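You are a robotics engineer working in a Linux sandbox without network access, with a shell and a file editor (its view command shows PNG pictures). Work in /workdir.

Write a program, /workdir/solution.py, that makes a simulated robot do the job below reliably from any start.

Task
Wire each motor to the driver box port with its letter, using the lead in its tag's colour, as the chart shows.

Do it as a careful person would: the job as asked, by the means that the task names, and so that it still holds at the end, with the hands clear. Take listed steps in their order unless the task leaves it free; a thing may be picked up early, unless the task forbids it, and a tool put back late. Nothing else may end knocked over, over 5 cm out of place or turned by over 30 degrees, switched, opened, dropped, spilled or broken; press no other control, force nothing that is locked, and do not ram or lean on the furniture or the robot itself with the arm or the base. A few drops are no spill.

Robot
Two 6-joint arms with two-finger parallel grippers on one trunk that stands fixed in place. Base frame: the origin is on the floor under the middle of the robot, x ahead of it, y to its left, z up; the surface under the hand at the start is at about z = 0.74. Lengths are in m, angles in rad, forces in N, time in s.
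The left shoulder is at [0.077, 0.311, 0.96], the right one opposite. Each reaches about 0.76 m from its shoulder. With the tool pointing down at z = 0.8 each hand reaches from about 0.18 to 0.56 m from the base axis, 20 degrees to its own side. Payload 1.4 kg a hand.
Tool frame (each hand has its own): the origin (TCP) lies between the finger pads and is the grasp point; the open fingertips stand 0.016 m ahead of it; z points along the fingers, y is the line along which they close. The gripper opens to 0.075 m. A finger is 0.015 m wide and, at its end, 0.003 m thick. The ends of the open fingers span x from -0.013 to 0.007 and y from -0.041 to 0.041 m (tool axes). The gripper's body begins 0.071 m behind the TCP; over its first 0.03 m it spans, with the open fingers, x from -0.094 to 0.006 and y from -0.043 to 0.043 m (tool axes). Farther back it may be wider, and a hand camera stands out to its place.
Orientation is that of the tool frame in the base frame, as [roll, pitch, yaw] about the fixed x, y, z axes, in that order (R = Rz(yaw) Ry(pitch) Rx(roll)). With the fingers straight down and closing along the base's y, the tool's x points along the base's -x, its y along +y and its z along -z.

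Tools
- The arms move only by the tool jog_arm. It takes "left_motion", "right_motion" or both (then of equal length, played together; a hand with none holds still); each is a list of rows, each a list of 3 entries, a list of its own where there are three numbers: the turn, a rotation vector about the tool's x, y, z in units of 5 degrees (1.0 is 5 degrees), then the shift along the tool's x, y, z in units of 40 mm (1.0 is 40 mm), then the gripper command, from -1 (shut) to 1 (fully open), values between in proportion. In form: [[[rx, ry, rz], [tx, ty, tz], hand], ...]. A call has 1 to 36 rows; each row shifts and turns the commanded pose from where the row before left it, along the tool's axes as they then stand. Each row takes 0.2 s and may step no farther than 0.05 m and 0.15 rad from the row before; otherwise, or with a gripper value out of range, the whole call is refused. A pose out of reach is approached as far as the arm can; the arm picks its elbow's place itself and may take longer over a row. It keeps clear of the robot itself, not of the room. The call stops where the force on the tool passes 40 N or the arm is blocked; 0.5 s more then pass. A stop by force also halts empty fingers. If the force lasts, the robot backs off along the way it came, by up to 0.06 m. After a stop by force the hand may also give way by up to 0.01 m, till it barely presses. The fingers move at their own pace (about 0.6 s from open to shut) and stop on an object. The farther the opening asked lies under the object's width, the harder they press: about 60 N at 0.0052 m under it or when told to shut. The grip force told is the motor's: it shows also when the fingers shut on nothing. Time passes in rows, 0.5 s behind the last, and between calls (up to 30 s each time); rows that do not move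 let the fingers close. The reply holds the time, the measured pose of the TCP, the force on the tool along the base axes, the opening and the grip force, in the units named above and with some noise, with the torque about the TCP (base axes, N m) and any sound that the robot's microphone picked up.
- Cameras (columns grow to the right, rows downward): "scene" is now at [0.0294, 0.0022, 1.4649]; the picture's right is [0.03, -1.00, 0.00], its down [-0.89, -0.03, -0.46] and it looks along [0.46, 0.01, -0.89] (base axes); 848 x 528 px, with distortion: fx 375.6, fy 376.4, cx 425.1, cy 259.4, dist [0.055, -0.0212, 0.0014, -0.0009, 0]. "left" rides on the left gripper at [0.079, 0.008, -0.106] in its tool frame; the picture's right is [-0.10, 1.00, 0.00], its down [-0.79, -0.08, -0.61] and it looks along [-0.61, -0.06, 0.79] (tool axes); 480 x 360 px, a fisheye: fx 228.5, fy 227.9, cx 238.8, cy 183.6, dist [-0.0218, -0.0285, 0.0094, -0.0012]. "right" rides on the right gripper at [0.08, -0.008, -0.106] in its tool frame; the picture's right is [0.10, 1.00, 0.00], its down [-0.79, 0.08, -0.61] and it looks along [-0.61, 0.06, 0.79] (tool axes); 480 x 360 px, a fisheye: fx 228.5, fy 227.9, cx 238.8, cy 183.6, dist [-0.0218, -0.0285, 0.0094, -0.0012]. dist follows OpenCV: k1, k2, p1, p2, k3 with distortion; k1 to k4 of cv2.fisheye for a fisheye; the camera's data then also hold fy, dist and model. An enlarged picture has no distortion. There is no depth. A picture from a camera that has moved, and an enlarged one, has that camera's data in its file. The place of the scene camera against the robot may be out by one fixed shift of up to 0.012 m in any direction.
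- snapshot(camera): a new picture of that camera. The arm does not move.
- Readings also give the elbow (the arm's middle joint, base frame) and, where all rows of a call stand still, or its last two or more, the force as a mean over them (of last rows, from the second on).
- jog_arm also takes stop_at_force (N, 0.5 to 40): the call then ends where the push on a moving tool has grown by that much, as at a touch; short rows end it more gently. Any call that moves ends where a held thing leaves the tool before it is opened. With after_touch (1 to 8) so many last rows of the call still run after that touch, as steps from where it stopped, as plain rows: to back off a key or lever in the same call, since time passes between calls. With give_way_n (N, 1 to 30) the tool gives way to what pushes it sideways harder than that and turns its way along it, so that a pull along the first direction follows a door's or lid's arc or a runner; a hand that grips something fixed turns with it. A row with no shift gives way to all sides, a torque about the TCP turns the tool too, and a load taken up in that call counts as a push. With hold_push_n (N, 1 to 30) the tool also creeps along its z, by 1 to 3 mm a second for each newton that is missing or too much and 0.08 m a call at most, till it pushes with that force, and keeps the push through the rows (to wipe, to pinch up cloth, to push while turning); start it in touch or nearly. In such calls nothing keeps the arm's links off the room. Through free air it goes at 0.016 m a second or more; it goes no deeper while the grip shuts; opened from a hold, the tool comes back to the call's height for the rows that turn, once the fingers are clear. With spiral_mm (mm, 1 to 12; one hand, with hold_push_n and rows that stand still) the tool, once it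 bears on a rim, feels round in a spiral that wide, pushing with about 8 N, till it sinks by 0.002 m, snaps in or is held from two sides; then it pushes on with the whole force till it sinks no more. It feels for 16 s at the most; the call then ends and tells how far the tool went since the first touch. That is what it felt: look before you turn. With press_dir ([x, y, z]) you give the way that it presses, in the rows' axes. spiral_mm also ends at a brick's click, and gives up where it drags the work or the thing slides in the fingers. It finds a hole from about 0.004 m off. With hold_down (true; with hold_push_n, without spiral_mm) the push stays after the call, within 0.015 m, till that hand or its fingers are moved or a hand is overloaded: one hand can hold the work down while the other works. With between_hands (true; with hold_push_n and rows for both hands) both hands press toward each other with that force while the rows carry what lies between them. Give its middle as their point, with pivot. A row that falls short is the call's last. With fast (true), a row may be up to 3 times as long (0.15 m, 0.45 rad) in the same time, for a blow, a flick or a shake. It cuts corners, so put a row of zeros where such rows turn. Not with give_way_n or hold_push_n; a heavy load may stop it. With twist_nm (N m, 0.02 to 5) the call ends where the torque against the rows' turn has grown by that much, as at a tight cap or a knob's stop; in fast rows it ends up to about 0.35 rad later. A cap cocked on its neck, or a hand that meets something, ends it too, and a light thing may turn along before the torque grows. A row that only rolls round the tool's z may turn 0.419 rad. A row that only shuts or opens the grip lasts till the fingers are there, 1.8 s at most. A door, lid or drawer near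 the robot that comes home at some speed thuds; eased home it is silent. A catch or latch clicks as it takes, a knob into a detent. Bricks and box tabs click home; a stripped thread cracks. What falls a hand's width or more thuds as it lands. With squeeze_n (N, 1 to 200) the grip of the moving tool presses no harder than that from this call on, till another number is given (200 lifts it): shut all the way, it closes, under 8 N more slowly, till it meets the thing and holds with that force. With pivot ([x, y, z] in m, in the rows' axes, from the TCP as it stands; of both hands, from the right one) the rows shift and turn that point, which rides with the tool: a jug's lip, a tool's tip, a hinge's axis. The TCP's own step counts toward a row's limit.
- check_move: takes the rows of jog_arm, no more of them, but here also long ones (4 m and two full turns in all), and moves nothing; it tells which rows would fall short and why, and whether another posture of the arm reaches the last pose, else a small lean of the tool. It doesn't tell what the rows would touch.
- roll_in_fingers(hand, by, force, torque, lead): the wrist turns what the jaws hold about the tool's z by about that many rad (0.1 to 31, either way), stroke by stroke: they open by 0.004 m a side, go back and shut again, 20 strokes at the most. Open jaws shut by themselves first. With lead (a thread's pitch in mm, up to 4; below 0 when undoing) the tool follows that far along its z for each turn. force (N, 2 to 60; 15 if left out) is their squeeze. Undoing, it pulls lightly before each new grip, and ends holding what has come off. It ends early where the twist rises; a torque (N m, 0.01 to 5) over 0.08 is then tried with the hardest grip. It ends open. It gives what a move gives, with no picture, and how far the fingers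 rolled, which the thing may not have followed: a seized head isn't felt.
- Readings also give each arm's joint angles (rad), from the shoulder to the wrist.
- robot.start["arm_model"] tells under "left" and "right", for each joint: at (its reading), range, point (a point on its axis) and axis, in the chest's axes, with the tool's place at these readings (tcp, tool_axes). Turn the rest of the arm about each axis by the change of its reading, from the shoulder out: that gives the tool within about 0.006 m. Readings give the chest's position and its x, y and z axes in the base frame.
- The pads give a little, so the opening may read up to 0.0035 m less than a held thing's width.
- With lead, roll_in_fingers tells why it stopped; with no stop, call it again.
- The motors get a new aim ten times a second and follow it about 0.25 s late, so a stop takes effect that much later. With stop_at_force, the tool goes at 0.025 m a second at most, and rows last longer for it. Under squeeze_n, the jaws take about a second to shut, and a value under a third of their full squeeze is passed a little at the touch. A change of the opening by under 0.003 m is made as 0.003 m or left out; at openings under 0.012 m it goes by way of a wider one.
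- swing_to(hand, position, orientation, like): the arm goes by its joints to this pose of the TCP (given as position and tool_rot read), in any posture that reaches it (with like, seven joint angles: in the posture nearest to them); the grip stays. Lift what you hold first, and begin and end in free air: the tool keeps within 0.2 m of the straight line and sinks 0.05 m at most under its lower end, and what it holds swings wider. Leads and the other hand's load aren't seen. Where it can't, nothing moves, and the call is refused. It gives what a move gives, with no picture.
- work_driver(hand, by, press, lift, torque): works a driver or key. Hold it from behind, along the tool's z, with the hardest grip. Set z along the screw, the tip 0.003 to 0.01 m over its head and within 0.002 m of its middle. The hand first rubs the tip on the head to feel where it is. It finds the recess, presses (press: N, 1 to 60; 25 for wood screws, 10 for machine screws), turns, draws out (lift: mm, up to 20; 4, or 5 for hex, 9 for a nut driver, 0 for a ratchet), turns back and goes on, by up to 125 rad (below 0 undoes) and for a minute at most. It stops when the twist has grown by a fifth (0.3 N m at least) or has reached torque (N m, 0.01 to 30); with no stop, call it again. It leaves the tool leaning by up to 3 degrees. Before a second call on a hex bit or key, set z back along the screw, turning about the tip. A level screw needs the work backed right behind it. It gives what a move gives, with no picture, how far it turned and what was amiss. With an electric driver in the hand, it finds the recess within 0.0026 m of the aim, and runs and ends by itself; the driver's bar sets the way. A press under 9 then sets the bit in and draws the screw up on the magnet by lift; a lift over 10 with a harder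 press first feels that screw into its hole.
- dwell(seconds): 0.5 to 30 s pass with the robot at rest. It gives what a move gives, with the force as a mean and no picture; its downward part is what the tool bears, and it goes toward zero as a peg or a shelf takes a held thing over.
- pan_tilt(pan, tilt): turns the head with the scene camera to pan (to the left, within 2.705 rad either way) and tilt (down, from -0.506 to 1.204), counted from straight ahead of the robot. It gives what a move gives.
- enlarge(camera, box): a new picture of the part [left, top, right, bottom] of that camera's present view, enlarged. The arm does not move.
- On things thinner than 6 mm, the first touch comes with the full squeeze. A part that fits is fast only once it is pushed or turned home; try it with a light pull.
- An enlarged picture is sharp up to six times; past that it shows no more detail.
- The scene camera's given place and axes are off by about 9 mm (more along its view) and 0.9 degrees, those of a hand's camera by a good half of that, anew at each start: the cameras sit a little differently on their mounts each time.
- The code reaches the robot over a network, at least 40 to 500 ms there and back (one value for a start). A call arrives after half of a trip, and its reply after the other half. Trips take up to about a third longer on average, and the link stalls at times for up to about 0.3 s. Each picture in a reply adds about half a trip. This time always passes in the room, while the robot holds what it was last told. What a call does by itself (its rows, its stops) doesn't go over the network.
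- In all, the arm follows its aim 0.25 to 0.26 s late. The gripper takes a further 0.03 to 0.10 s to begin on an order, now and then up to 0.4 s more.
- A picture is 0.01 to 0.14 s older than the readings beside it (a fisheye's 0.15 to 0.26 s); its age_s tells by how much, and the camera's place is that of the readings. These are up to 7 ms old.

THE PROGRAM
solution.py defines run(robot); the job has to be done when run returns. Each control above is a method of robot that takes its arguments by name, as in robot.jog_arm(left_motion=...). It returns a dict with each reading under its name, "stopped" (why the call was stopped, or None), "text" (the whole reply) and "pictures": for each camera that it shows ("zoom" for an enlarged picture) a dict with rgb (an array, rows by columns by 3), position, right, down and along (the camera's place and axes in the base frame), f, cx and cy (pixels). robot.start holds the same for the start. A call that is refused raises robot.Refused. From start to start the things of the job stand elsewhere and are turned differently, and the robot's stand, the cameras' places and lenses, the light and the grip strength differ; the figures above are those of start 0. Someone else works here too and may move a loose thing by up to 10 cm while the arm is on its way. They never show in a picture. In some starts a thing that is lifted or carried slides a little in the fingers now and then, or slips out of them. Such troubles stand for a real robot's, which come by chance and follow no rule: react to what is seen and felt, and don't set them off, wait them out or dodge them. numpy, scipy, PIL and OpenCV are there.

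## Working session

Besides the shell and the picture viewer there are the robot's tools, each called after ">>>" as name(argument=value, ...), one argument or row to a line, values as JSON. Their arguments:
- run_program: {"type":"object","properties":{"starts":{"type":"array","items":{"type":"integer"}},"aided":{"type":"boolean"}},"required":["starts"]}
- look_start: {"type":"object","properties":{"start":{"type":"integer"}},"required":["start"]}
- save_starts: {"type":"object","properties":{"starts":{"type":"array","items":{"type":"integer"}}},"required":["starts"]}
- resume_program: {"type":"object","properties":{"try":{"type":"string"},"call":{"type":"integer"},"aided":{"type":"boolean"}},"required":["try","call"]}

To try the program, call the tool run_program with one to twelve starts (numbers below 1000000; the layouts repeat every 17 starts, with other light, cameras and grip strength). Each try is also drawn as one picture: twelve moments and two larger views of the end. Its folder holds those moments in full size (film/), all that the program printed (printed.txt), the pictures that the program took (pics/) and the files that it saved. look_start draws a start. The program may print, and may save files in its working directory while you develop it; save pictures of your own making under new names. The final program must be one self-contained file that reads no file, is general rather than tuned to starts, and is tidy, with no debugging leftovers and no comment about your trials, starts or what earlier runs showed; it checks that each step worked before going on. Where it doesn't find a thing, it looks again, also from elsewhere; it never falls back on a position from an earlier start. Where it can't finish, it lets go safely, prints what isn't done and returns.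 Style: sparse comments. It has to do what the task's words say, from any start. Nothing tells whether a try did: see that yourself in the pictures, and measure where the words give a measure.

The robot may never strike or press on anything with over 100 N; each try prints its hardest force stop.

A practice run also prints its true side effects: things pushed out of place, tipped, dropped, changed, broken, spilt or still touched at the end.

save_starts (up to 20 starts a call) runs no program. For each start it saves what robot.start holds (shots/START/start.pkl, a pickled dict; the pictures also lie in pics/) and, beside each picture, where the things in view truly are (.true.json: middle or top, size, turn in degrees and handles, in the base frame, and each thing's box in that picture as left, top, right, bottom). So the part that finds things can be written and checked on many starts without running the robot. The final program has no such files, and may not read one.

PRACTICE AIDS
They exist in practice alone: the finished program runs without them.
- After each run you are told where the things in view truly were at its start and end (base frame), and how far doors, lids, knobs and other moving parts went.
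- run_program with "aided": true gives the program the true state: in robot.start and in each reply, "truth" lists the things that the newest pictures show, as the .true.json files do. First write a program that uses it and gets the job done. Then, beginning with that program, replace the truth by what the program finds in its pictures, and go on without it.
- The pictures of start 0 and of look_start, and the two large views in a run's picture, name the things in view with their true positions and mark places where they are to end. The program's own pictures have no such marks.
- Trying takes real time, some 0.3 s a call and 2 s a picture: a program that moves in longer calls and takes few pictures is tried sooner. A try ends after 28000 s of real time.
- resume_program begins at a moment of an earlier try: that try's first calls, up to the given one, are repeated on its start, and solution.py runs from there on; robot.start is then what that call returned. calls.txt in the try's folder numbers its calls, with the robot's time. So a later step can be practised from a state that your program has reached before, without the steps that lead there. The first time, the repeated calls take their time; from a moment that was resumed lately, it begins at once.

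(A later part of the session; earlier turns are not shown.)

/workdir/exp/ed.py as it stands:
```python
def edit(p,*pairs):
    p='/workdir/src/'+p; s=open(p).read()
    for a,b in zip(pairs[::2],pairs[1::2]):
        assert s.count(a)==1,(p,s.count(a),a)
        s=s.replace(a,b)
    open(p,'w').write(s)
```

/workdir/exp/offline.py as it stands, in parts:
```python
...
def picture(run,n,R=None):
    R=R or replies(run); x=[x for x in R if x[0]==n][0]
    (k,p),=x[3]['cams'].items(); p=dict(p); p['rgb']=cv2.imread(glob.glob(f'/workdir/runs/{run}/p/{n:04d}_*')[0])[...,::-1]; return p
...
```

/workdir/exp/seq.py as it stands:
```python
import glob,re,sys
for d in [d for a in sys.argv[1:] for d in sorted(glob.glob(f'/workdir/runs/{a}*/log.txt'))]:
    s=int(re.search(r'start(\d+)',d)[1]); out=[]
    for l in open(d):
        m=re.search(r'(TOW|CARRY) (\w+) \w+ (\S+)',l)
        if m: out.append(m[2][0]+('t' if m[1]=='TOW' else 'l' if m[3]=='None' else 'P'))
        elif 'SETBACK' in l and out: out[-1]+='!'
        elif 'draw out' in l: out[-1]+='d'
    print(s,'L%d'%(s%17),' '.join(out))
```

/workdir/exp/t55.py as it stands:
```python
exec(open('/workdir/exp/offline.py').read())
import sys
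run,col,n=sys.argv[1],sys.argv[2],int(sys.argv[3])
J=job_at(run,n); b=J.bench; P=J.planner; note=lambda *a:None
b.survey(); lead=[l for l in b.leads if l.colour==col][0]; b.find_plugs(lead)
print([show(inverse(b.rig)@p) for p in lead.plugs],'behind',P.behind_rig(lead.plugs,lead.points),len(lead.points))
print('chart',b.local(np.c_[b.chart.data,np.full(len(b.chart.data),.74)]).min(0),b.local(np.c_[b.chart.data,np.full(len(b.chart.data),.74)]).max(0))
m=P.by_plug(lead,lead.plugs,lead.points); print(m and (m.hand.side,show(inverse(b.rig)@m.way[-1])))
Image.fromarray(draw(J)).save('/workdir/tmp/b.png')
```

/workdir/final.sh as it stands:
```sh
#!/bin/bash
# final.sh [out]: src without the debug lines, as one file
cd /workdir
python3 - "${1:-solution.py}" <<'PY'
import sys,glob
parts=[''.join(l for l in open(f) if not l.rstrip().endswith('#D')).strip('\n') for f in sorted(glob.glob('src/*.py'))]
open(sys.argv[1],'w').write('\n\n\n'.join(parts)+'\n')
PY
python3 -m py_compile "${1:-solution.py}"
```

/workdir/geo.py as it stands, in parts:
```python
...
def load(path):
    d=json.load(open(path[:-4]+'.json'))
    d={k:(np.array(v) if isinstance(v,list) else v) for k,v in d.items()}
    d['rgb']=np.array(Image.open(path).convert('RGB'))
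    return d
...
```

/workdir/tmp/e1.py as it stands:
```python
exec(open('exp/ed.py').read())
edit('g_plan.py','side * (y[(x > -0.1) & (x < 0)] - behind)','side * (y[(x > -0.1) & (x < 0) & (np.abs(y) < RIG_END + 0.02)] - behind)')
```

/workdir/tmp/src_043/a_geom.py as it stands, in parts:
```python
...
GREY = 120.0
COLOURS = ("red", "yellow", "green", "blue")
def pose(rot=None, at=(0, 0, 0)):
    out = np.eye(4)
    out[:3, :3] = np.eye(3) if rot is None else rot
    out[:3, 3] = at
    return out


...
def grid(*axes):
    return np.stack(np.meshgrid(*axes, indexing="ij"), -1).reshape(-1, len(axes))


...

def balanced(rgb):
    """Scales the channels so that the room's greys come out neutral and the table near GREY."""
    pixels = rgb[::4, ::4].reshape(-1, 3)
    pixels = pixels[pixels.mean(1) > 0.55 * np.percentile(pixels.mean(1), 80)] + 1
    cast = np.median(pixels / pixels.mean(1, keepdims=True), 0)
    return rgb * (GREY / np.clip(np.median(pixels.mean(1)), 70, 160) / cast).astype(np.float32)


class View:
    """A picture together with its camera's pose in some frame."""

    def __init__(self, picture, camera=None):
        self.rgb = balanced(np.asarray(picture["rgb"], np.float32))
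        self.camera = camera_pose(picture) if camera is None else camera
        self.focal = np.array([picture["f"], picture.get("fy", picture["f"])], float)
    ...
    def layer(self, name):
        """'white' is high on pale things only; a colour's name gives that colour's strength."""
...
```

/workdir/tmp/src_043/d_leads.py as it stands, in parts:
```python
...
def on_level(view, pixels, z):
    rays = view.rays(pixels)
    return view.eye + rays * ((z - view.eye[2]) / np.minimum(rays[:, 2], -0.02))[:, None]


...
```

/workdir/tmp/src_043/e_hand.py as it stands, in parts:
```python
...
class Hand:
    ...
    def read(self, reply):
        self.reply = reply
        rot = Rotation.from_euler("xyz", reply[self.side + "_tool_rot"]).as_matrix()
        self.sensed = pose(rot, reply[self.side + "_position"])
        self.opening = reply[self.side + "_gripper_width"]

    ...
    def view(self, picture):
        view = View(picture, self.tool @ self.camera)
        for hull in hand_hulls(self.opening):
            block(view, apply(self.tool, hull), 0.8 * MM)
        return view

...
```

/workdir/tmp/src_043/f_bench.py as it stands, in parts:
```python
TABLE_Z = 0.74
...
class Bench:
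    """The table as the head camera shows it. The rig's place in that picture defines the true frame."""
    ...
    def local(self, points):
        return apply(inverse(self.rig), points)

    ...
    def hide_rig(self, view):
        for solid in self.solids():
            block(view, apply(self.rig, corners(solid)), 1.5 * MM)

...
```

```bash
cd /workdir && cp -r src tmp/src_045 && cat > /tmp/e.py <<'EOF'
exec(open('exp/ed.py').read())
edit('a_geom.py','''def balanced(rgb):
    """Scales the channels so that the room's greys come out neutral and the table near GREY."""
    pixels = rgb[::4, ::4].reshape(-1, 3)
    pixels = pixels[pixels.mean(1) > 0.55 * np.percentile(pixels.mean(1), 80)] + 1
    cast = np.median(pixels / pixels.mean(1, keepdims=True), 0)
    return rgb * (GREY / np.clip(np.median(pixels.mean(1)), 70, 160) / cast).astype(np.float32)


class View:
    """A picture together with its camera's pose in some frame."""

    def __init__(self, picture, camera=None):
        self.rgb = balanced(np.asarray(picture["rgb"], np.float32))
''','''def lighting(rgb):
    """The brightness and the colour cast of the room's greys in a picture."""
    pixels = rgb[::4, ::4].reshape(-1, 3)
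    pixels = pixels[pixels.mean(1) > 0.55 * np.percentile(pixels.mean(1), 80)] + 1
    return np.median(pixels.mean(1)), np.median(pixels / pixels.mean(1, keepdims=True), 0)


class View:
    """A picture, scaled so that the table comes out near GREY unless it lies in shade, with its camera's pose."""

    def __init__(self, picture, camera=None, shade=0.0):
        rgb = np.asarray(picture["rgb"], np.float32)
        self.brightness, cast = lighting(rgb)
        self.rgb = rgb * (GREY / max(self.brightness, shade) / cast).astype(np.float32)
''')
edit('e_hand.py','''        view = View(picture, self.tool @ self.camera)
''','''        view = View(picture, self.tool @ self.camera, shade=min(70, 0.72 * self.lens.brightness))
''')
EOF
python3 /tmp/e.py; grep -n "balanced" src/*.py exp/dbg.py exp/lib.py exp/offline.py; cat > exp/t61.py <<'EOF'
# chart mask over all recorded first surveys: leaks of printed lines, false patches on the table
exec(open('/workdir/exp/offline.py').read())
import sys
S=pickle.load(open('/workdir/tmp/surveys.pkl','rb')); note=lambda *a:None
def mask(view,thr,med):
    w=view.layer('white'); w=cv2.medianBlur(w,med) if med else w
    pale=((w>thr*GREY)&(view.blocked<0.01)).astype('u1')
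    pale=cv2.morphologyEx(pale,cv2.MORPH_CLOSE,np.ones((17,17),'u1')); return cv2.morphologyEx(pale,cv2.MORPH_OPEN,np.ones((19,19),'u1'))
res={}
for s,d in S.items():
    b=Bench(None); b.rig=d['rig']
    for k,p in enumerate(d['pics']):
        v=View(p); v.camera=d['correction']@v.camera; b.hide_rig(v)
        px=grid(np.arange(v.size[1]),np.arange(v.size[0]))[:,::-1]
        if k==0 or True: loc=b.local(on_level(v,px[::1],TABLE_Z)).reshape(v.size[1],v.size[0],3)
        tint=np.max([v.tint(c) for c in COLOURS],0)>0.5
        ref=cv2.dilate(mask(v,1.27,5),np.ones((5,5),'u1'))>0
        # hull of the chart
        n,lab,st,_=cv2.connectedComponentsWithStats((ref&(loc[...,0]>0.06)).astype('u1'))
        hull=np.zeros(ref.shape,'u1')
        if n>1: cv2.fillConvexPoly(hull,cv2.convexHull(np.argwhere(lab==1+np.argmax(st[1:,4]))[:,::-1].astype('i4')),1)
        table=(loc[...,0]>-0.21)&(loc[...,0]<0.3)&(np.abs(loc[...,1])<0.6)&(cv2.dilate(hull,np.ones((9,9),'u1'))==0)&(v.blocked<0.01)
        for key in [(1.17,5),(1.2,0),(1.2,5),(1.25,0),(1.25,5),(1.3,0),(1.3,5),(1.35,0),(1.35,5),(1.4,5)]:
            m=cv2.dilate(mask(v,*key),np.ones((5,5),'u1'))>0
            res.setdefault(key,[]).append((s,int(((hull>0)&tint&~m&(loc[...,0]<0.3)).sum()),int((m&table).sum())))
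for key,r in res.items():
    r=np.array(r); print(key,'leaks',(r[:,1]>40).sum(),r[np.argsort(-r[:,1])[:3],:2].tolist(),'false',(r[:,2]>0).sum(),r[np.argsort(-r[:,2])[:3]][:,[0,2]].tolist())
EOF
time python3 exp/t61.py
```

```text
(1.17, 5) leaks 0 [[321, 3], [0, 0], [1, 0]] false 23 [[359, 11297], [214, 3288], [514, 2505]]
(1.2, 0) leaks 0 [[321, 3], [0, 0], [1, 0]] false 16 [[359, 9787], [514, 2928], [214, 437]]
(1.2, 5) leaks 0 [[321, 3], [0, 0], [1, 0]] false 4 [[359, 1062], [321, 58], [40, 6]]
(1.25, 0) leaks 0 [[321, 3], [0, 0], [1, 0]] false 7 [[321, 38], [329, 21], [23, 10]]
(1.25, 5) leaks 0 [[321, 3], [0, 0], [1, 0]] false 1 [[321, 18], [0, 0], [1, 0]]
(1.3, 0) leaks 0 [[321, 3], [0, 0], [1, 0]] false 1 [[321, 38], [0, 0], [1, 0]]
(1.3, 5) leaks 0 [[321, 3], [0, 0], [1, 0]] false 0 [[0, 0], [0, 0], [1, 0]]
(1.35, 0) leaks 0 [[321, 3], [0, 0], [1, 0]] false 0 [[0, 0], [0, 0], [1, 0]]
(1.35, 5) leaks 0 [[321, 3], [0, 0], [1, 0]] false 0 [[0, 0], [0, 0], [1, 0]]
(1.4, 5) leaks 0 [[321, 3], [0, 0], [1, 0]] false 0 [[0, 0], [0, 0], [1, 0]]
real	0m37.423s
user	1m3.092s
sys	0m1.022s
```

```bash
cd /workdir && python3 exp/t55.py 045_start784 blue 106; cat exp/dbg.py | head -90; cat build.sh; cat exp/drops.py | head -30
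```

```text
['[ 37. 355.   6.] [0. 0. 1.]', '[ 37. 295.   6.] [0. 0. 5.]'] behind False 2660
chart [ 0.1704 -0.0866  0.    ] [0.3326 0.3765 0.    ]
('left', '[-130.  -66.    8.] [  0.   0. -45.]')
import pickle, os, time, copy
np.set_printoptions(precision=1,suppress=True,linewidth=200)
LOG=open('log.txt','w')
REC=None; FILM=False; STRICT=False; LIMIT=0
def note(*a): print('[%d %.0fs]'%((REC.n,REC.t) if REC else (0,0)),*a,file=LOG,flush=True)
def show(T): return '%s %s'%(T[:3,3]*1000,np.degrees(Rotation.from_matrix(T[:3,:3]).as_euler('xyz')))
class Recorder:
    def __init__(self,robot,n=0):
        global REC
        self.robot,self.n,self.start,self.Refused=robot,n,robot.start,robot.Refused; self.f=open('replies.pkl','wb'); REC=self; self.job=None; self.truth=[]; self.colour=''; self.t=0
    def __getattr__(self,name):
        fn=getattr(self.robot,name)
        def call(**kw):
            self.n+=1
            r=fn(**kw)
            if name=='check_move':
                if 'fall short' in r['text']: note('check',r['text'][:160])
                return r
            self.t=r.get('time_s',self.t); self.truth=r.get('truth') or []
            aims={h.side:(h.aim.copy(),h.tool) for h in self.job.hands} if self.job else None
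            pickle.dump((self.n,name,kw,dict({k:v for k,v in r.items() if k not in('pictures',)},cams={k:{a:b for a,b in p.items() if a!='rgb'} for k,p in (r.get('pictures') or {}).items()}),aims),self.f); self.f.flush()
            for k,p in (r.get('pictures') or {}).items():
                os.makedirs('p',exist_ok=True); cv2.imwrite('p/%04d_%s.jpg'%(self.n,kw.get('camera',k)),p['rgb'][...,::-1],[1,92])
            extra=[l for l in r['text'].split('\n') if l.split(':')[0] not in KNOWN and 'joints allow' not in l]
            if extra and name!='enlarge' and name!='snapshot': note('   SAYS',extra)
            return r
        return call
KNOWN={'stops so far','time_s','chest position','chest axes','head pan, tilt','truth'}|{s+'_'+k for s in('left','right') for k in ('position','tool_rot','contact_force','mean force','ft_torque','gripper_width','grip_force','joint angles','elbow')}
def freeze(o,memo):
    if isinstance(o,cKDTree): return o
    if isinstance(o,Recorder): return ('__robot__',)
    if type(o).__module__==Hand.__module__ and not isinstance(o,Exception):
        if id(o) in memo: return ('__ref__',id(o))
        memo.add(id(o))
        d={k:v for k,v in vars(o).items()}
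        if isinstance(o,View): d.update(rgb=np.zeros((2,2,3),'f4'),layers={},blocked=np.zeros((2,2),'f4'))
        if 'reply' in d: d['reply']={k:v for k,v in d['reply'].items() if k!='pictures'}
        return ('__obj__',type(o).__name__,{k:freeze(v,memo) for k,v in d.items()},id(o))
    if isinstance(o,dict): return {k:freeze(v,memo) for k,v in o.items()}
    if isinstance(o,list): return [freeze(v,memo) for v in o]
    return o
def thaw(o,robot,memo):
    if isinstance(o,tuple) and o and isinstance(o[0],str):
        if o[0]=='__robot__': return robot
        if o[0]=='__ref__': return memo[o[1]]
        if o[0]=='__obj__':
            x=memo[o[3]]=object.__new__(globals()[o[1]]); x.__dict__.update({k:thaw(v,robot,memo) for k,v in o[2].items()}); return x
    if isinstance(o,dict): return {k:thaw(v,robot,memo) for k,v in o.items()}
    if isinstance(o,list): return [thaw(v,robot,memo) for v in o]
    return o
def checkpoint(job,tag=''):
    os.makedirs('ck',exist_ok=True); pickle.dump(freeze(job,set()),open('ck/%d.pkl'%REC.n,'wb')); note('CHECKPOINT',REC.n,tag)
def restore(robot,run,n):
    rec=Recorder(robot,n); rec.job=thaw(pickle.load(open('/workdir/runs/%s/ck/%d.pkl'%(run,n),'rb')),rec,{}); return rec.job
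def eul(T): return np.degrees(Rotation.from_matrix(T[:3,:3]).as_euler('xyz'))
def true(hand):
    ps=[x for x in REC.truth if x['name']==REC.colour+' plug']
    if not ps: return ''
    p=min(ps,key=lambda x:norm(np.array(x['centre'])-hand.sensed[:3,3])); return 'TRUE %s %s %s'%(np.array(p['centre'])*1000,p.get('yaw'),p.get('tilt'))
#!/bin/bash
# build.sh [python statements or extra files]: debug build of src + exp/dbg.py into solution.py
cd /workdir
python3 - "$@" <<'PY'
import sys,glob,os
parts=[open(f).read().strip('\n') if os.path.exists(f) else f for f in sorted(glob.glob('src/*.py'))+['exp/dbg.py']+sys.argv[1:]]
open('solution.py','w').write('\n\n\n'.join(parts)+'\n')
PY
python3 -m py_compile solution.py
import random
LIMIT=1500
_jog=Hand.jog
_rng=random.Random()
DROPS=[0]
def _dropping(self,aims,may_stop=False):
    far=gap(self.aim,aims[-1])[0]>0.06
    if self.held is not None and self.order==0 and far and len(aims)>5 and not may_stop and DROPS[0]<3 and _rng.random()<0.22:
        DROPS[0]+=1
        cut=_rng.randrange(2,len(aims)-1)
        _jog(self,aims[:cut])
        note('INJECTED DROP',self.side,self.opening,self.tool[:3,3]*1000)
        self.order=0.034; _jog(self,[self.aim,self.aim]); self.order=0.0; _jog(self,[self.aim])
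        self.read(self.robot.dwell(seconds=0.6))
        self.aim,self.lag,self.strayed=self.sensed,np.zeros(3),True
        raise Setback('injected drop')
    return _jog(self,aims,may_stop)
Hand.jog=_dropping
```

```bash
cd /workdir && python3 - <<'EOF'
import cv2,numpy as np,glob
def noise(f):
    im=cv2.imread(f).astype('f4').mean(2); d=im-cv2.GaussianBlur(im,(0,0),1.5); m=cv2.GaussianBlur(im,(0,0),4); lv=np.median(im[im>0.55*np.percentile(im,80)])
    k=np.abs(m-lv)<0.1*lv
    return round(float(1.48*np.median(np.abs(d[k]))),2),round(float(lv))
for s in (784,300025,300079,300001,300002,300003,300021,300065): print(s,[noise(f'shots/{s}/pics/000_{c}.png') for c in ('scene','left','right')])
EOF
cat > exp/dim.py <<'EOF'
LIMIT=1300
_noise=np.random.default_rng()
def _dim(reply):
    for p in (reply.get('pictures') or {}).values():
        rgb=np.asarray(p['rgb'],np.float32)*0.52
        p['rgb']=np.clip(rgb+_noise.normal(0,0.7,rgb.shape[:2]+(1,))+_noise.normal(0,0.5,rgb.shape)+0.5,0,255).astype(np.uint8)
    return reply
class _Dim:
    def __init__(self,robot): self.robot,self.Refused,self.start=robot,robot.Refused,_dim(robot.start)
    def __getattr__(self,name):
        fn=getattr(self.robot,name); return lambda **kw:_dim(fn(**kw))
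_run=run
def run(robot): _run(_Dim(robot))
EOF
./build.sh exp/dim.py; tail -22 solution.py | head -12
```

```text
784 [(0.71, 51), (0.9, 104), (1.53, 115)]
300025 [(1.01, 63), (0.8, 110), (0.8, 91)]
300079 [(0.72, 76), (1.43, 83), (2.02, 75)]
300001 [(1.13, 103), (0.9, 92), (1.15, 80)]
300002 [(1.17, 134), (0.84, 125), (1.18, 89)]
300003 [(0.67, 117), (2.19, 94), (1.3, 119)]
300021 [(2.0, 96), (1.68, 71), (1.58, 81)]
300065 [(1.88, 88), (0.76, 92), (2.47, 67)]
def restore(robot,run,n):
    rec=Recorder(robot,n); rec.job=thaw(pickle.load(open('/workdir/runs/%s/ck/%d.pkl'%(run,n),'rb')),rec,{}); return rec.job
def eul(T): return np.degrees(Rotation.from_matrix(T[:3,:3]).as_euler('xyz'))
def true(hand):
    ps=[x for x in REC.truth if x['name']==REC.colour+' plug']
    if not ps: return ''
    p=min(ps,key=lambda x:norm(np.array(x['centre'])-hand.sensed[:3,3])); return 'TRUE %s %s %s'%(np.array(p['centre'])*1000,p.get('yaw'),p.get('tilt'))


LIMIT=1300
_noise=np.random.default_rng()
def _dim(reply):
```

>>> run_program(
  starts=[784,300001,300003,300021,300065,300079],
  aided=true,
)

```text
start 784: the program ran to its end; ended at 462 s after 380 calls; force stops 0; side effects: none; picture: runs/051_start784/film.png
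truly, at the start (base frame, m): red lead middle [0.566, -0.311, 0.743]; red plug middle [0.632, -0.335, 0.746], turned -127.0 degrees; yellow lead middle [0.421, 0.391, 0.743]; yellow plug middle [0.522, 0.414, 0.746], turned -94.0 degrees; yellow plug middle [0.518, 0.354, 0.746], turned -94.0 degrees; green lead middle [0.365, -0.513, 0.743]; green plug middle [0.463, -0.478, 0.746], turned -53.0 degrees; green plug middle [0.427, -0.43, 0.746], turned -53.0 degrees; blue lead middle [0.398, 0.274, 0.743]; blue plug middle [0.497, 0.245, 0.746], turned -89.0 degrees; blue plug middle [0.497, 0.305, 0.746], turned -89.0 degrees
truly, at the end (base frame, m): red lead middle [0.367, 0.056, 0.759]; red plug middle [0.447, 0.17, 0.776], turned -90.0 degrees; red plug middle [0.447, -0.031, 0.776], turned -90.0 degrees; yellow lead middle [0.35, 0.049, 0.759]; yellow plug middle [0.447, 0.092, 0.776], turned -90.0 degrees; yellow plug middle [0.447, 0.007, 0.776], turned -90.0 degrees; green lead middle [0.35, -0.149, 0.759]; green plug middle [0.447, -0.192, 0.776], turned -90.0 degrees; green plug middle [0.447, -0.107, 0.776], turned -90.0 degrees; blue lead middle [0.362, -0.17, 0.759]; blue plug middle [0.447, -0.27, 0.776], turned -90.0 degrees; blue plug middle [0.447, -0.069, 0.776], turned -90.0 degrees

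start 300001: the program ran to its end; ended at 468 s after 376 calls; force stops 0; side effects: none; picture: runs/051_start300001/film.png
truly, at the start (base frame, m): red lead middle [0.566, -0.311, 0.743]; red plug middle [0.669, -0.287, 0.746], turned -127.0 degrees; red plug middle [0.632, -0.335, 0.746], turned -127.0 degrees; yellow lead middle [0.421, 0.391, 0.743]; yellow plug middle [0.522, 0.414, 0.746], turned -94.0 degrees; yellow plug middle [0.518, 0.354, 0.746], turned -94.0 degrees; green lead middle [0.365, -0.513, 0.743]; green plug middle [0.463, -0.478, 0.746], turned -53.0 degrees; green plug middle [0.427, -0.43, 0.746], turned -53.0 degrees; blue lead middle [0.398, 0.274, 0.743]; blue plug middle [0.497, 0.305, 0.746], turned -89.0 degrees
truly, at the end (base frame, m): red lead middle [0.367, 0.055, 0.759]; red plug middle [0.447, 0.17, 0.776], turned -90.0 degrees; red plug middle [0.447, -0.031, 0.776], turned -91.0 degrees; yellow lead middle [0.35, 0.049, 0.759]; yellow plug middle [0.447, 0.092, 0.776], turned -90.0 degrees; yellow plug middle [0.447, 0.007, 0.776], turned -90.0 degrees; green lead middle [0.35, -0.15, 0.759]; green plug middle [0.447, -0.192, 0.776], turned -90.0 degrees; green plug middle [0.447, -0.107, 0.776], turned -90.0 degrees; blue lead middle [0.362, -0.17, 0.759]; blue plug middle [0.447, -0.27, 0.776], turned -90.0 degrees; blue plug middle [0.447, -0.069, 0.776], turned -90.0 degrees

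start 300003: the program ran to its end; ended at 396 s after 355 calls; force stops 0; side effects: none; picture: runs/051_start300003/film.png
truly, at the start (base frame, m): red lead middle [0.578, -0.357, 0.743]; yellow lead middle [0.272, 0.385, 0.743]; yellow plug middle [0.372, 0.414, 0.746], turned -91.0 degrees; yellow plug middle [0.371, 0.354, 0.746], turned -91.0 degrees; green lead middle [0.404, -0.54, 0.743]; green plug middle [0.507, -0.535, 0.746], turned -70.0 degrees; green plug middle [0.487, -0.478, 0.746], turned -70.0 degrees; blue lead middle [0.43, 0.307, 0.743]; blue plug middle [0.512, 0.249, 0.746], turned -114.0 degrees; blue plug middle [0.536, 0.304, 0.746], turned -114.0 degrees; wiring chart middle [0.663, -0.057, 0.873], turned -91.0 degrees
truly, at the end (base frame, m): red lead middle [0.362, 0.069, 0.759]; red plug middle [0.447, 0.17, 0.776], turned -90.0 degrees; red plug middle [0.447, -0.031, 0.776], turned -90.0 degrees; yellow lead middle [0.35, 0.049, 0.759]; yellow plug middle [0.447, 0.092, 0.776], turned -90.0 degrees; yellow plug middle [0.447, 0.007, 0.776], turned -90.0 degrees; green lead middle [0.35, -0.149, 0.759]; green plug middle [0.447, -0.192, 0.776], turned -90.0 degrees; green plug middle [0.447, -0.107, 0.776], turned -90.0 degrees; blue lead middle [0.362, -0.171, 0.759]; blue plug middle [0.447, -0.27, 0.776], turned -92.0 degrees; blue plug middle [0.447, -0.069, 0.776], turned -90.0 degrees

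start 300021: the program ran to its end; ended at 430 s after 386 calls; force stops 0; side effects: none; picture: runs/051_start300021/film.png
truly, at the start (base frame, m): red lead middle [0.615, -0.292, 0.743]; red plug middle [0.72, -0.279, 0.746], turned -104.0 degrees; red plug middle [0.705, -0.337, 0.746], turned -104.0 degrees; yellow lead middle [0.446, 0.443, 0.743]; yellow plug middle [0.537, 0.492, 0.746], turned -79.0 degrees; yellow plug middle [0.549, 0.433, 0.746], turned -79.0 degrees; green lead middle [0.342, -0.455, 0.743]; green plug middle [0.443, -0.43, 0.746], turned -59.0 degrees; green plug middle [0.412, -0.379, 0.746], turned -59.0 degrees; blue lead middle [0.61, 0.38, 0.743]; blue plug middle [0.681, 0.306, 0.746], turned -121.0 degrees; blue plug middle [0.712, 0.358, 0.746], turned -121.0 degrees
truly, at the end (base frame, m): red lead middle [0.412, 0.116, 0.759]; red plug middle [0.497, 0.22, 0.776], turned -90.0 degrees; red plug middle [0.497, 0.019, 0.776], turned -91.0 degrees; yellow lead middle [0.4, 0.1, 0.759]; yellow plug middle [0.497, 0.142, 0.776], turned -90.0 degrees; yellow plug middle [0.497, 0.057, 0.776], turned -90.0 degrees; green lead middle [0.4, -0.099, 0.759]; green plug middle [0.497, -0.142, 0.776], turned -90.0 degrees; green plug middle [0.497, -0.057, 0.776], turned -90.0 degrees; blue lead middle [0.412, -0.121, 0.759]; blue plug middle [0.497, -0.22, 0.776], turned -90.0 degrees; blue plug middle [0.497, -0.019, 0.776], turned -90.0 degrees

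start 300065: the program ran to its end; ended at 627 s after 438 calls; force stops 0; side effects: none; picture: runs/051_start300065/film.png
truly, at the start (base frame, m): red lead middle [0.537, -0.317, 0.744]; red plug middle [0.613, -0.248, 0.746], turned -64.0 degrees; red plug middle [0.639, -0.302, 0.746], turned -64.0 degrees; yellow lead middle [0.436, 0.363, 0.743]; yellow plug middle [0.54, 0.366, 0.746], turned -105.0 degrees; yellow plug middle [0.524, 0.308, 0.746], turned -105.0 degrees; green lead middle [0.485, -0.355, 0.743]; green plug middle [0.586, -0.373, 0.746], turned -83.0 degrees; green plug middle [0.579, -0.313, 0.746], turned -83.0 degrees; blue lead middle [0.566, 0.351, 0.745]; blue plug middle [0.667, 0.321, 0.746], turned -84.0 degrees; blue plug middle [0.66, 0.381, 0.746], turned -84.0 degrees
truly, at the end (base frame, m): red lead middle [0.412, 0.119, 0.759]; red plug middle [0.497, 0.22, 0.776], turned -90.0 degrees; red plug middle [0.497, 0.019, 0.776], turned -90.0 degrees; yellow lead middle [0.4, 0.099, 0.759]; yellow plug middle [0.497, 0.142, 0.776], turned -90.0 degrees; yellow plug middle [0.497, 0.057, 0.776], turned -90.0 degrees; green lead middle [0.4, -0.1, 0.758]; green plug middle [0.497, -0.142, 0.776], turned -90.0 degrees; green plug middle [0.497, -0.057, 0.776], turned -90.0 degrees; blue lead middle [0.412, -0.116, 0.758]; blue plug middle [0.497, -0.22, 0.776], turned -90.0 degrees; blue plug middle [0.497, -0.019, 0.776], turned -90.0 degrees

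start 300079: the program ran to its end; ended at 416 s after 374 calls; force stops 0; side effects: none; picture: runs/051_start300079/film.png
truly, at the start (base frame, m): red lead middle [0.491, -0.299, 0.743]; red plug middle [0.596, -0.307, 0.746], turned -116.0 degrees; red plug middle [0.57, -0.361, 0.746], turned -116.0 degrees; yellow lead middle [0.277, 0.458, 0.743]; yellow plug middle [0.38, 0.455, 0.746], turned -109.0 degrees; yellow plug middle [0.361, 0.398, 0.746], turned -109.0 degrees; green lead middle [0.32, -0.417, 0.743]; green plug middle [0.399, -0.483, 0.746], turned -113.0 degrees; green plug middle [0.422, -0.428, 0.746], turned -113.0 degrees; blue lead middle [0.581, 0.28, 0.743]; blue plug middle [0.675, 0.237, 0.746], turned -98.0 degrees; blue plug middle [0.683, 0.296, 0.746], turned -98.0 degrees
truly, at the end (base frame, m): red lead middle [0.362, 0.116, 0.759]; red plug middle [0.447, 0.22, 0.776], turned -90.0 degrees; red plug middle [0.447, 0.019, 0.776], turned -90.0 degrees; yellow lead middle [0.35, 0.099, 0.759]; yellow plug middle [0.447, 0.142, 0.776], turned -90.0 degrees; yellow plug middle [0.447, 0.057, 0.776], turned -90.0 degrees; green lead middle [0.35, -0.1, 0.759]; green plug middle [0.447, -0.142, 0.776], turned -90.0 degrees; green plug middle [0.447, -0.057, 0.776], turned -90.0 degrees; blue lead middle [0.362, -0.12, 0.759]; blue plug middle [0.447, -0.22, 0.776], turned -90.0 degrees; blue plug middle [0.447, -0.019, 0.776], turned -90.0 degrees
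```

```bash
cd /workdir; python3 exp/seq.py 051 | cut -c1-260; ./final.sh && cp solution.py tmp/final_052.py && rm -rf tmp/src_052 && cp -r src tmp/src_052; grep -n "note(\|#D\|REC\|LIMIT\|STRICT\|checkpoint" solution.py; awk 'length>120' solution.py | head; wc -l solution.py; python3 -m pyflakes solution.py 2>/dev/null
```

```text
300001 L2 rt rt rl rP bl bP bP rP yP yP gP gP
300003 L4 rt rl rP bl bP bP rP yP yP gP gP
300021 L5 rt rl rP yt bl bP bP rP yP yP gP gP
300065 L15 gt rl rl rl rP yt bl bl bl bP bP rP yP yP gP gP
300079 L12 rt rl rP bt bl bP bP rP yP yP gP gP
784 L2 rt rt rl rP bl bP bP rP yP yP gP gP
1821 solution.py
```

>>> run_program(
  starts=[1020,1021,1022,1023,1024,1025,1026,1027,1028,1029,1030,1031],
)

```text
start 1020: the program ran to its end; ended at 455 s after 387 calls; force stops 0; side effects: none; picture: runs/052_start1020/film.png
truly, at the start (base frame, m): red lead middle [0.499, -0.289, 0.743]; red plug middle [0.603, -0.268, 0.746], turned -101.0 degrees; red plug middle [0.591, -0.327, 0.746], turned -101.0 degrees; yellow lead middle [0.294, 0.44, 0.743]; yellow plug middle [0.398, 0.441, 0.746], turned -106.0 degrees; yellow plug middle [0.381, 0.383, 0.746], turned -106.0 degrees; green lead middle [0.346, -0.424, 0.743]; green plug middle [0.449, -0.434, 0.746], turned -79.0 degrees; green plug middle [0.437, -0.376, 0.746], turned -79.0 degrees; blue lead middle [0.473, 0.343, 0.743]; blue plug middle [0.576, 0.326, 0.746], turned -116.0 degrees
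truly, at the end (base frame, m): red lead middle [0.362, 0.116, 0.759]; red plug middle [0.447, 0.22, 0.776], turned -90.0 degrees; red plug middle [0.447, 0.019, 0.776], turned -90.0 degrees; yellow lead middle [0.35, 0.098, 0.759]; yellow plug middle [0.447, 0.142, 0.776], turned -90.0 degrees; yellow plug middle [0.447, 0.057, 0.776], turned -90.0 degrees; green lead middle [0.35, -0.099, 0.759]; green plug middle [0.447, -0.142, 0.776], turned -90.0 degrees; green plug middle [0.447, -0.057, 0.776], turned -90.0 degrees; blue lead middle [0.362, -0.12, 0.759]; blue plug middle [0.447, -0.22, 0.776], turned -90.0 degrees; blue plug middle [0.447, -0.02, 0.776], turned -89.0 degrees

start 1021: the program ran to its end; ended at 457 s after 398 calls; force stops 0; side effects: none; picture: runs/052_start1021/film.png
truly, at the start (base frame, m): red lead middle [0.463, -0.404, 0.743]; red plug middle [0.565, -0.389, 0.746], turned -65.0 degrees; yellow lead middle [0.264, 0.36, 0.742]; yellow plug middle [0.356, 0.408, 0.746], turned -79.0 degrees; yellow plug middle [0.367, 0.349, 0.746], turned -79.0 degrees; green lead middle [0.306, -0.51, 0.743]; green plug middle [0.409, -0.5, 0.746], turned -68.0 degrees; green plug middle [0.386, -0.444, 0.747], turned -68.0 degrees; blue lead middle [0.46, 0.27, 0.743]; blue plug middle [0.564, 0.264, 0.746], turned -76.0 degrees; blue plug middle [0.55, 0.322, 0.746], turned -76.0 degrees
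truly, at the end (base frame, m): red lead middle [0.362, 0.068, 0.759]; red plug middle [0.447, 0.169, 0.776], turned -89.0 degrees; red plug middle [0.447, -0.031, 0.776], turned -91.0 degrees; yellow lead middle [0.35, 0.049, 0.759]; yellow plug middle [0.447, 0.092, 0.776], turned -90.0 degrees; yellow plug middle [0.447, 0.007, 0.776], turned -90.0 degrees; green lead middle [0.35, -0.148, 0.759]; green plug middle [0.447, -0.192, 0.776], turned -91.0 degrees; green plug middle [0.447, -0.107, 0.776], turned -90.0 degrees; blue lead middle [0.362, -0.17, 0.759]; blue plug middle [0.447, -0.27, 0.776], turned -90.0 degrees; blue plug middle [0.447, -0.069, 0.776], turned -90.0 degrees

start 1022: the program ran to its end; ended at 497 s after 411 calls; force stops 0; side effects: none; picture: runs/052_start1022/film.png
truly, at the start (base frame, m): red lead middle [0.566, -0.311, 0.743]; red plug middle [0.669, -0.287, 0.746], turned -127.0 degrees; red plug middle [0.632, -0.335, 0.746], turned -127.0 degrees; yellow lead middle [0.421, 0.391, 0.743]; yellow plug middle [0.522, 0.414, 0.746], turned -94.0 degrees; yellow plug middle [0.518, 0.354, 0.746], turned -94.0 degrees; green lead middle [0.365, -0.513, 0.743]; green plug middle [0.463, -0.478, 0.746], turned -53.0 degrees; green plug middle [0.427, -0.43, 0.746], turned -53.0 degrees; blue lead middle [0.398, 0.274, 0.743]; blue plug middle [0.497, 0.245, 0.746], turned -89.0 degrees; blue plug middle [0.497, 0.305, 0.746], turned -89.0 degrees
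truly, at the end (base frame, m): red lead middle [0.367, 0.056, 0.759]; red plug middle [0.447, 0.17, 0.776], turned -90.0 degrees; red plug middle [0.447, -0.031, 0.776], turned -90.0 degrees; yellow lead middle [0.35, 0.049, 0.759]; yellow plug middle [0.447, 0.092, 0.776], turned -90.0 degrees; yellow plug middle [0.447, 0.007, 0.776], turned -90.0 degrees; green lead middle [0.35, -0.15, 0.759]; green plug middle [0.447, -0.192, 0.776], turned -90.0 degrees; green plug middle [0.447, -0.107, 0.776], turned -90.0 degrees; blue lead middle [0.362, -0.17, 0.759]; blue plug middle [0.447, -0.27, 0.776], turned -90.0 degrees; blue plug middle [0.447, -0.069, 0.776], turned -90.0 degrees

start 1023: the program ran to its end; ended at 519 s after 420 calls; force stops 0; side effects: none; picture: runs/052_start1023/film.png
truly, at the start (base frame, m): red lead middle [0.491, -0.382, 0.743]; red plug middle [0.597, -0.38, 0.746], turned -109.0 degrees; red plug middle [0.577, -0.437, 0.746], turned -109.0 degrees; yellow lead middle [0.421, 0.331, 0.743]; yellow plug middle [0.517, 0.37, 0.746], turned -85.0 degrees; yellow plug middle [0.522, 0.31, 0.746], turned -85.0 degrees; green lead middle [0.406, -0.524, 0.743]; green plug middle [0.508, -0.537, 0.746], turned -81.0 degrees; green plug middle [0.498, -0.478, 0.746], turned -81.0 degrees; blue lead middle [0.562, 0.197, 0.743]; blue plug middle [0.623, 0.11, 0.746], turned -120.0 degrees; blue plug middle [0.654, 0.161, 0.746], turned -120.0 degrees
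truly, at the end (base frame, m): red lead middle [0.412, 0.016, 0.759]; red plug middle [0.497, 0.12, 0.776], turned -90.0 degrees; red plug middle [0.497, -0.081, 0.776], turned -90.0 degrees; yellow lead middle [0.4, -0.001, 0.759]; yellow plug middle [0.497, 0.041, 0.776], turned -89.0 degrees; yellow plug middle [0.497, -0.043, 0.776], turned -90.0 degrees; green lead middle [0.4, -0.2, 0.759]; green plug middle [0.497, -0.242, 0.776], turned -90.0 degrees; green plug middle [0.497, -0.157, 0.776], turned -90.0 degrees; blue lead middle [0.413, -0.214, 0.759]; blue plug middle [0.497, -0.32, 0.776], turned -90.0 degrees; blue plug middle [0.497, -0.119, 0.776], turned -90.0 degrees

start 1024: the program ran to its end; ended at 409 s after 367 calls; force stops 0; side effects: none; picture: runs/052_start1024/film.png
truly, at the start (base frame, m): red lead middle [0.578, -0.357, 0.743]; red plug middle [0.673, -0.317, 0.746], turned -84.0 degrees; red plug middle [0.68, -0.377, 0.746], turned -84.0 degrees; yellow lead middle [0.272, 0.385, 0.743]; yellow plug middle [0.372, 0.414, 0.746], turned -91.0 degrees; yellow plug middle [0.371, 0.354, 0.746], turned -91.0 degrees; green lead middle [0.404, -0.54, 0.743]; green plug middle [0.507, -0.535, 0.746], turned -70.0 degrees; green plug middle [0.487, -0.478, 0.746], turned -70.0 degrees; blue lead middle [0.43, 0.307, 0.743]; blue plug middle [0.536, 0.304, 0.746], turned -114.0 degrees; wiring chart middle [0.663, -0.057, 0.873], turned -91.0 degrees
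truly, at the end (base frame, m): red lead middle [0.362, 0.069, 0.759]; red plug middle [0.447, 0.17, 0.776], turned -90.0 degrees; red plug middle [0.447, -0.031, 0.776], turned -90.0 degrees; yellow lead middle [0.35, 0.049, 0.759]; yellow plug middle [0.447, 0.092, 0.776], turned -90.0 degrees; yellow plug middle [0.447, 0.007, 0.776], turned -90.0 degrees; green lead middle [0.35, -0.149, 0.759]; green plug middle [0.447, -0.192, 0.776], turned -90.0 degrees; green plug middle [0.447, -0.107, 0.776], turned -90.0 degrees; blue lead middle [0.362, -0.172, 0.758]; blue plug middle [0.447, -0.27, 0.776], turned -90.0 degrees; blue plug middle [0.447, -0.069, 0.776], turned -90.0 degrees

start 1025: the program ran to its end; ended at 472 s after 380 calls; force stops 0; side effects: none; picture: runs/052_start1025/film.png
truly, at the start (base frame, m): red lead middle [0.615, -0.292, 0.743]; red plug middle [0.72, -0.279, 0.746], turned -104.0 degrees; red plug middle [0.705, -0.337, 0.746], turned -104.0 degrees; yellow lead middle [0.446, 0.443, 0.743]; yellow plug middle [0.537, 0.492, 0.746], turned -79.0 degrees; yellow plug middle [0.549, 0.433, 0.746], turned -79.0 degrees; green lead middle [0.342, -0.455, 0.743]; green plug middle [0.443, -0.43, 0.746], turned -59.0 degrees; green plug middle [0.412, -0.379, 0.746], turned -59.0 degrees; blue lead middle [0.61, 0.38, 0.743]; blue plug middle [0.681, 0.306, 0.746], turned -121.0 degrees; blue plug middle [0.712, 0.358, 0.746], turned -121.0 degrees
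truly, at the end (base frame, m): red lead middle [0.412, 0.115, 0.759]; red plug middle [0.497, 0.22, 0.776], turned -90.0 degrees; red plug middle [0.497, 0.019, 0.776], turned -91.0 degrees; yellow lead middle [0.4, 0.1, 0.758]; yellow plug middle [0.497, 0.142, 0.776], turned -90.0 degrees; yellow plug middle [0.497, 0.057, 0.776], turned -90.0 degrees; green lead middle [0.4, -0.099, 0.758]; green plug middle [0.497, -0.142, 0.775], turned -90.0 degrees; green plug middle [0.497, -0.057, 0.776], turned -90.0 degrees; blue lead middle [0.412, -0.121, 0.759]; blue plug middle [0.497, -0.22, 0.776], turned -90.0 degrees; blue plug middle [0.497, -0.019, 0.776], turned -90.0 degrees

start 1026: the program ran to its end; ended at 600 s after 476 calls; force stops 0; side effects: none; picture: runs/052_start1026/film.png
truly, at the start (base frame, m): red lead middle [0.512, -0.297, 0.744]; red plug middle [0.609, -0.266, 0.746], turned -89.0 degrees; red plug middle [0.613, -0.318, 0.746], turned -85.0 degrees; yellow lead middle [0.446, 0.399, 0.743]; yellow plug middle [0.526, 0.465, 0.746], turned -68.0 degrees; yellow plug middle [0.549, 0.409, 0.746], turned -68.0 degrees; green lead middle [0.484, -0.358, 0.744]; green plug middle [0.556, -0.432, 0.746], turned -119.0 degrees; green plug middle [0.586, -0.379, 0.747], turned -118.0 degrees; blue lead middle [0.558, 0.284, 0.743]; blue plug middle [0.664, 0.265, 0.746], turned -75.0 degrees; blue plug middle [0.649, 0.322, 0.746], turned -75.0 degrees
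truly, at the end (base frame, m): red lead middle [0.412, 0.119, 0.759]; red plug middle [0.497, 0.22, 0.776], turned -90.0 degrees; red plug middle [0.497, 0.019, 0.776], turned -90.0 degrees; yellow lead middle [0.4, 0.1, 0.759]; yellow plug middle [0.497, 0.142, 0.776], turned -90.0 degrees; yellow plug middle [0.497, 0.057, 0.776], turned -90.0 degrees; green lead middle [0.4, -0.099, 0.759]; green plug middle [0.497, -0.142, 0.776], turned -90.0 degrees; green plug middle [0.497, -0.057, 0.776], turned -90.0 degrees; blue lead middle [0.414, -0.114, 0.76]; blue plug middle [0.497, -0.22, 0.776], turned -90.0 degrees; blue plug middle [0.497, -0.019, 0.776], turned -90.0 degrees
Trying again: the fingers do not get around the blue plug

start 1027: the program ran to its end; ended at 498 s after 340 calls; force stops 0; side effects: none; picture: runs/052_start1027/film.png
truly, at the start (base frame, m): red lead middle [0.573, -0.321, 0.743]; red plug middle [0.676, -0.314, 0.746], turned -103.0 degrees; red plug middle [0.663, -0.373, 0.746], turned -103.0 degrees; yellow lead middle [0.412, 0.503, 0.743]; yellow plug middle [0.512, 0.474, 0.746], turned -123.0 degrees; yellow plug middle [0.479, 0.424, 0.746], turned -123.0 degrees; green lead middle [0.424, -0.5, 0.743]; green plug middle [0.524, -0.474, 0.746], turned -59.0 degrees; green plug middle [0.493, -0.423, 0.746], turned -59.0 degrees; blue lead middle [0.58, 0.343, 0.743]; blue plug middle [0.677, 0.308, 0.746], turned -93.0 degrees; blue plug middle [0.681, 0.368, 0.746], turned -93.0 degrees
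truly, at the end (base frame, m): red lead middle [0.412, 0.118, 0.759]; red plug middle [0.496, 0.219, 0.776], turned -88.0 degrees; red plug middle [0.497, 0.019, 0.776], turned -90.0 degrees; yellow lead middle [0.4, 0.1, 0.759]; yellow plug middle [0.497, 0.142, 0.776], turned -90.0 degrees; yellow plug middle [0.497, 0.057, 0.776], turned -91.0 degrees; green lead middle [0.4, -0.099, 0.759]; green plug middle [0.497, -0.142, 0.776], turned -90.0 degrees; green plug middle [0.497, -0.057, 0.776], turned -90.0 degrees; blue lead middle [0.412, -0.12, 0.759]; blue plug middle [0.497, -0.22, 0.776], turned -90.0 degrees; blue plug middle [0.497, -0.019, 0.776], turned -90.0 degrees

start 1028: the program ran to its end; ended at 482 s after 373 calls; force stops 0; side effects: none; picture: runs/052_start1028/film.png
truly, at the start (base frame, m): red lead middle [0.395, -0.217, 0.743]; red plug middle [0.493, -0.183, 0.746], turned -87.0 degrees; red plug middle [0.496, -0.243, 0.746], turned -87.0 degrees; yellow lead middle [0.443, 0.468, 0.743]; yellow plug middle [0.512, 0.545, 0.746], turned -59.0 degrees; yellow plug middle [0.544, 0.494, 0.746], turned -59.0 degrees; green lead middle [0.357, -0.35, 0.743]; green plug middle [0.452, -0.389, 0.746], turned -95.0 degrees; green plug middle [0.458, -0.329, 0.746], turned -95.0 degrees; blue lead middle [0.583, 0.383, 0.743]; blue plug middle [0.689, 0.382, 0.746], turned -69.0 degrees; blue plug middle [0.667, 0.438, 0.746], turned -69.0 degrees
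truly, at the end (base frame, m): red lead middle [0.362, 0.219, 0.759]; red plug middle [0.447, 0.32, 0.776], turned -90.0 degrees; red plug middle [0.447, 0.119, 0.776], turned -90.0 degrees; yellow lead middle [0.35, 0.201, 0.759]; yellow plug middle [0.447, 0.242, 0.776], turned -90.0 degrees; yellow plug middle [0.447, 0.157, 0.776], turned -90.0 degrees; green lead middle [0.35, 0.0, 0.759]; green plug middle [0.447, -0.042, 0.776], turned -90.0 degrees; green plug middle [0.447, 0.043, 0.776], turned -90.0 degrees; blue lead middle [0.362, -0.017, 0.759]; blue plug middle [0.447, -0.12, 0.776], turned -90.0 degrees; blue plug middle [0.447, 0.081, 0.776], turned -90.0 degrees

start 1029: the program ran to its end; ended at 441 s after 393 calls; force stops 0; side effects: none; picture: runs/052_start1029/film.png
truly, at the start (base frame, m): red lead middle [0.594, -0.165, 0.743]; red plug middle [0.686, -0.107, 0.746], turned -100.0 degrees; red plug middle [0.676, -0.166, 0.746], turned -100.0 degrees; yellow lead middle [0.316, 0.508, 0.742]; yellow plug middle [0.419, 0.515, 0.746], turned -104.0 degrees; yellow plug middle [0.405, 0.456, 0.746], turned -104.0 degrees; green lead middle [0.397, -0.348, 0.743]; green plug middle [0.5, -0.341, 0.746], turned -70.0 degrees; green plug middle [0.479, -0.285, 0.746], turned -70.0 degrees; blue lead middle [0.411, 0.404, 0.743]; blue plug middle [0.514, 0.403, 0.746], turned -74.0 degrees; blue plug middle [0.497, 0.461, 0.746], turned -74.0 degrees
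truly, at the end (base frame, m): red lead middle [0.416, 0.208, 0.759]; red plug middle [0.497, 0.32, 0.776], turned -90.0 degrees; red plug middle [0.497, 0.119, 0.776], turned -91.0 degrees; yellow lead middle [0.4, 0.2, 0.758]; yellow plug middle [0.497, 0.242, 0.776], turned -90.0 degrees; yellow plug middle [0.497, 0.157, 0.776], turned -91.0 degrees; green lead middle [0.4, 0.0, 0.759]; green plug middle [0.497, -0.042, 0.776], turned -90.0 degrees; green plug middle [0.497, 0.043, 0.776], turned -90.0 degrees; blue lead middle [0.412, -0.02, 0.759]; blue plug middle [0.497, -0.12, 0.776], turned -90.0 degrees; blue plug middle [0.497, 0.081, 0.776], turned -90.0 degrees

start 1030: the program ran to its end; ended at 583 s after 509 calls; force stops 0; side effects: none; picture: runs/052_start1030/film.png
truly, at the start (base frame, m): red lead middle [0.567, -0.348, 0.743]; red plug middle [0.663, -0.306, 0.746], turned -119.0 degrees; red plug middle [0.633, -0.358, 0.746], turned -119.0 degrees; yellow lead middle [0.41, 0.277, 0.743]; yellow plug middle [0.493, 0.341, 0.746], turned -70.0 degrees; yellow plug middle [0.514, 0.284, 0.746], turned -70.0 degrees; green lead middle [0.464, -0.456, 0.743]; green plug middle [0.522, -0.541, 0.746], turned -129.0 degrees; green plug middle [0.56, -0.494, 0.746], turned -129.0 degrees; blue lead middle [0.511, 0.161, 0.744]; blue plug middle [0.563, 0.072, 0.746], turned -88.0 degrees; blue plug middle [0.561, 0.132, 0.746], turned -88.0 degrees
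truly, at the end (base frame, m): red lead middle [0.368, 0.005, 0.759]; red plug middle [0.447, 0.12, 0.776], turned -90.0 degrees; red plug middle [0.447, -0.081, 0.776], turned -90.0 degrees; yellow lead middle [0.35, 0.0, 0.759]; yellow plug middle [0.447, 0.042, 0.776], turned -90.0 degrees; yellow plug middle [0.447, -0.043, 0.776], turned -90.0 degrees; green lead middle [0.35, -0.201, 0.759]; green plug middle [0.447, -0.242, 0.776], turned -90.0 degrees; green plug middle [0.447, -0.157, 0.776], turned -90.0 degrees; blue lead middle [0.376, -0.199, 0.76]; blue plug middle [0.447, -0.32, 0.776], turned -90.0 degrees; blue plug middle [0.447, -0.119, 0.776], turned -90.0 degrees

start 1031: the program ran to its end; ended at 466 s after 377 calls; force stops 0; side effects: none; picture: runs/052_start1031/film.png
truly, at the start (base frame, m): red lead middle [0.496, -0.357, 0.743]; red plug middle [0.578, -0.304, 0.746], turned -64.0 degrees; red plug middle [0.604, -0.358, 0.746], turned -64.0 degrees; yellow lead middle [0.351, 0.483, 0.743]; yellow plug middle [0.455, 0.479, 0.746], turned -109.0 degrees; yellow plug middle [0.436, 0.423, 0.746], turned -109.0 degrees; green lead middle [0.349, -0.415, 0.743]; green plug middle [0.444, -0.456, 0.746], turned -96.0 degrees; green plug middle [0.45, -0.396, 0.746], turned -96.0 degrees; blue lead middle [0.421, 0.322, 0.743]; blue plug middle [0.525, 0.316, 0.746], turned -76.0 degrees; blue plug middle [0.511, 0.375, 0.746], turned -76.0 degrees
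truly, at the end (base frame, m): red lead middle [0.363, 0.124, 0.759]; red plug middle [0.447, 0.22, 0.776], turned -90.0 degrees; red plug middle [0.447, 0.019, 0.776], turned -90.0 degrees; yellow lead middle [0.35, 0.099, 0.759]; yellow plug middle [0.447, 0.142, 0.776], turned -90.0 degrees; yellow plug middle [0.447, 0.057, 0.776], turned -90.0 degrees; green lead middle [0.35, -0.099, 0.759]; green plug middle [0.447, -0.142, 0.776], turned -90.0 degrees; green plug middle [0.447, -0.057, 0.776], turned -90.0 degrees; blue lead middle [0.362, -0.12, 0.759]; blue plug middle [0.447, -0.22, 0.776], turned -90.0 degrees; blue plug middle [0.447, -0.019, 0.776], turned -90.0 degrees
```

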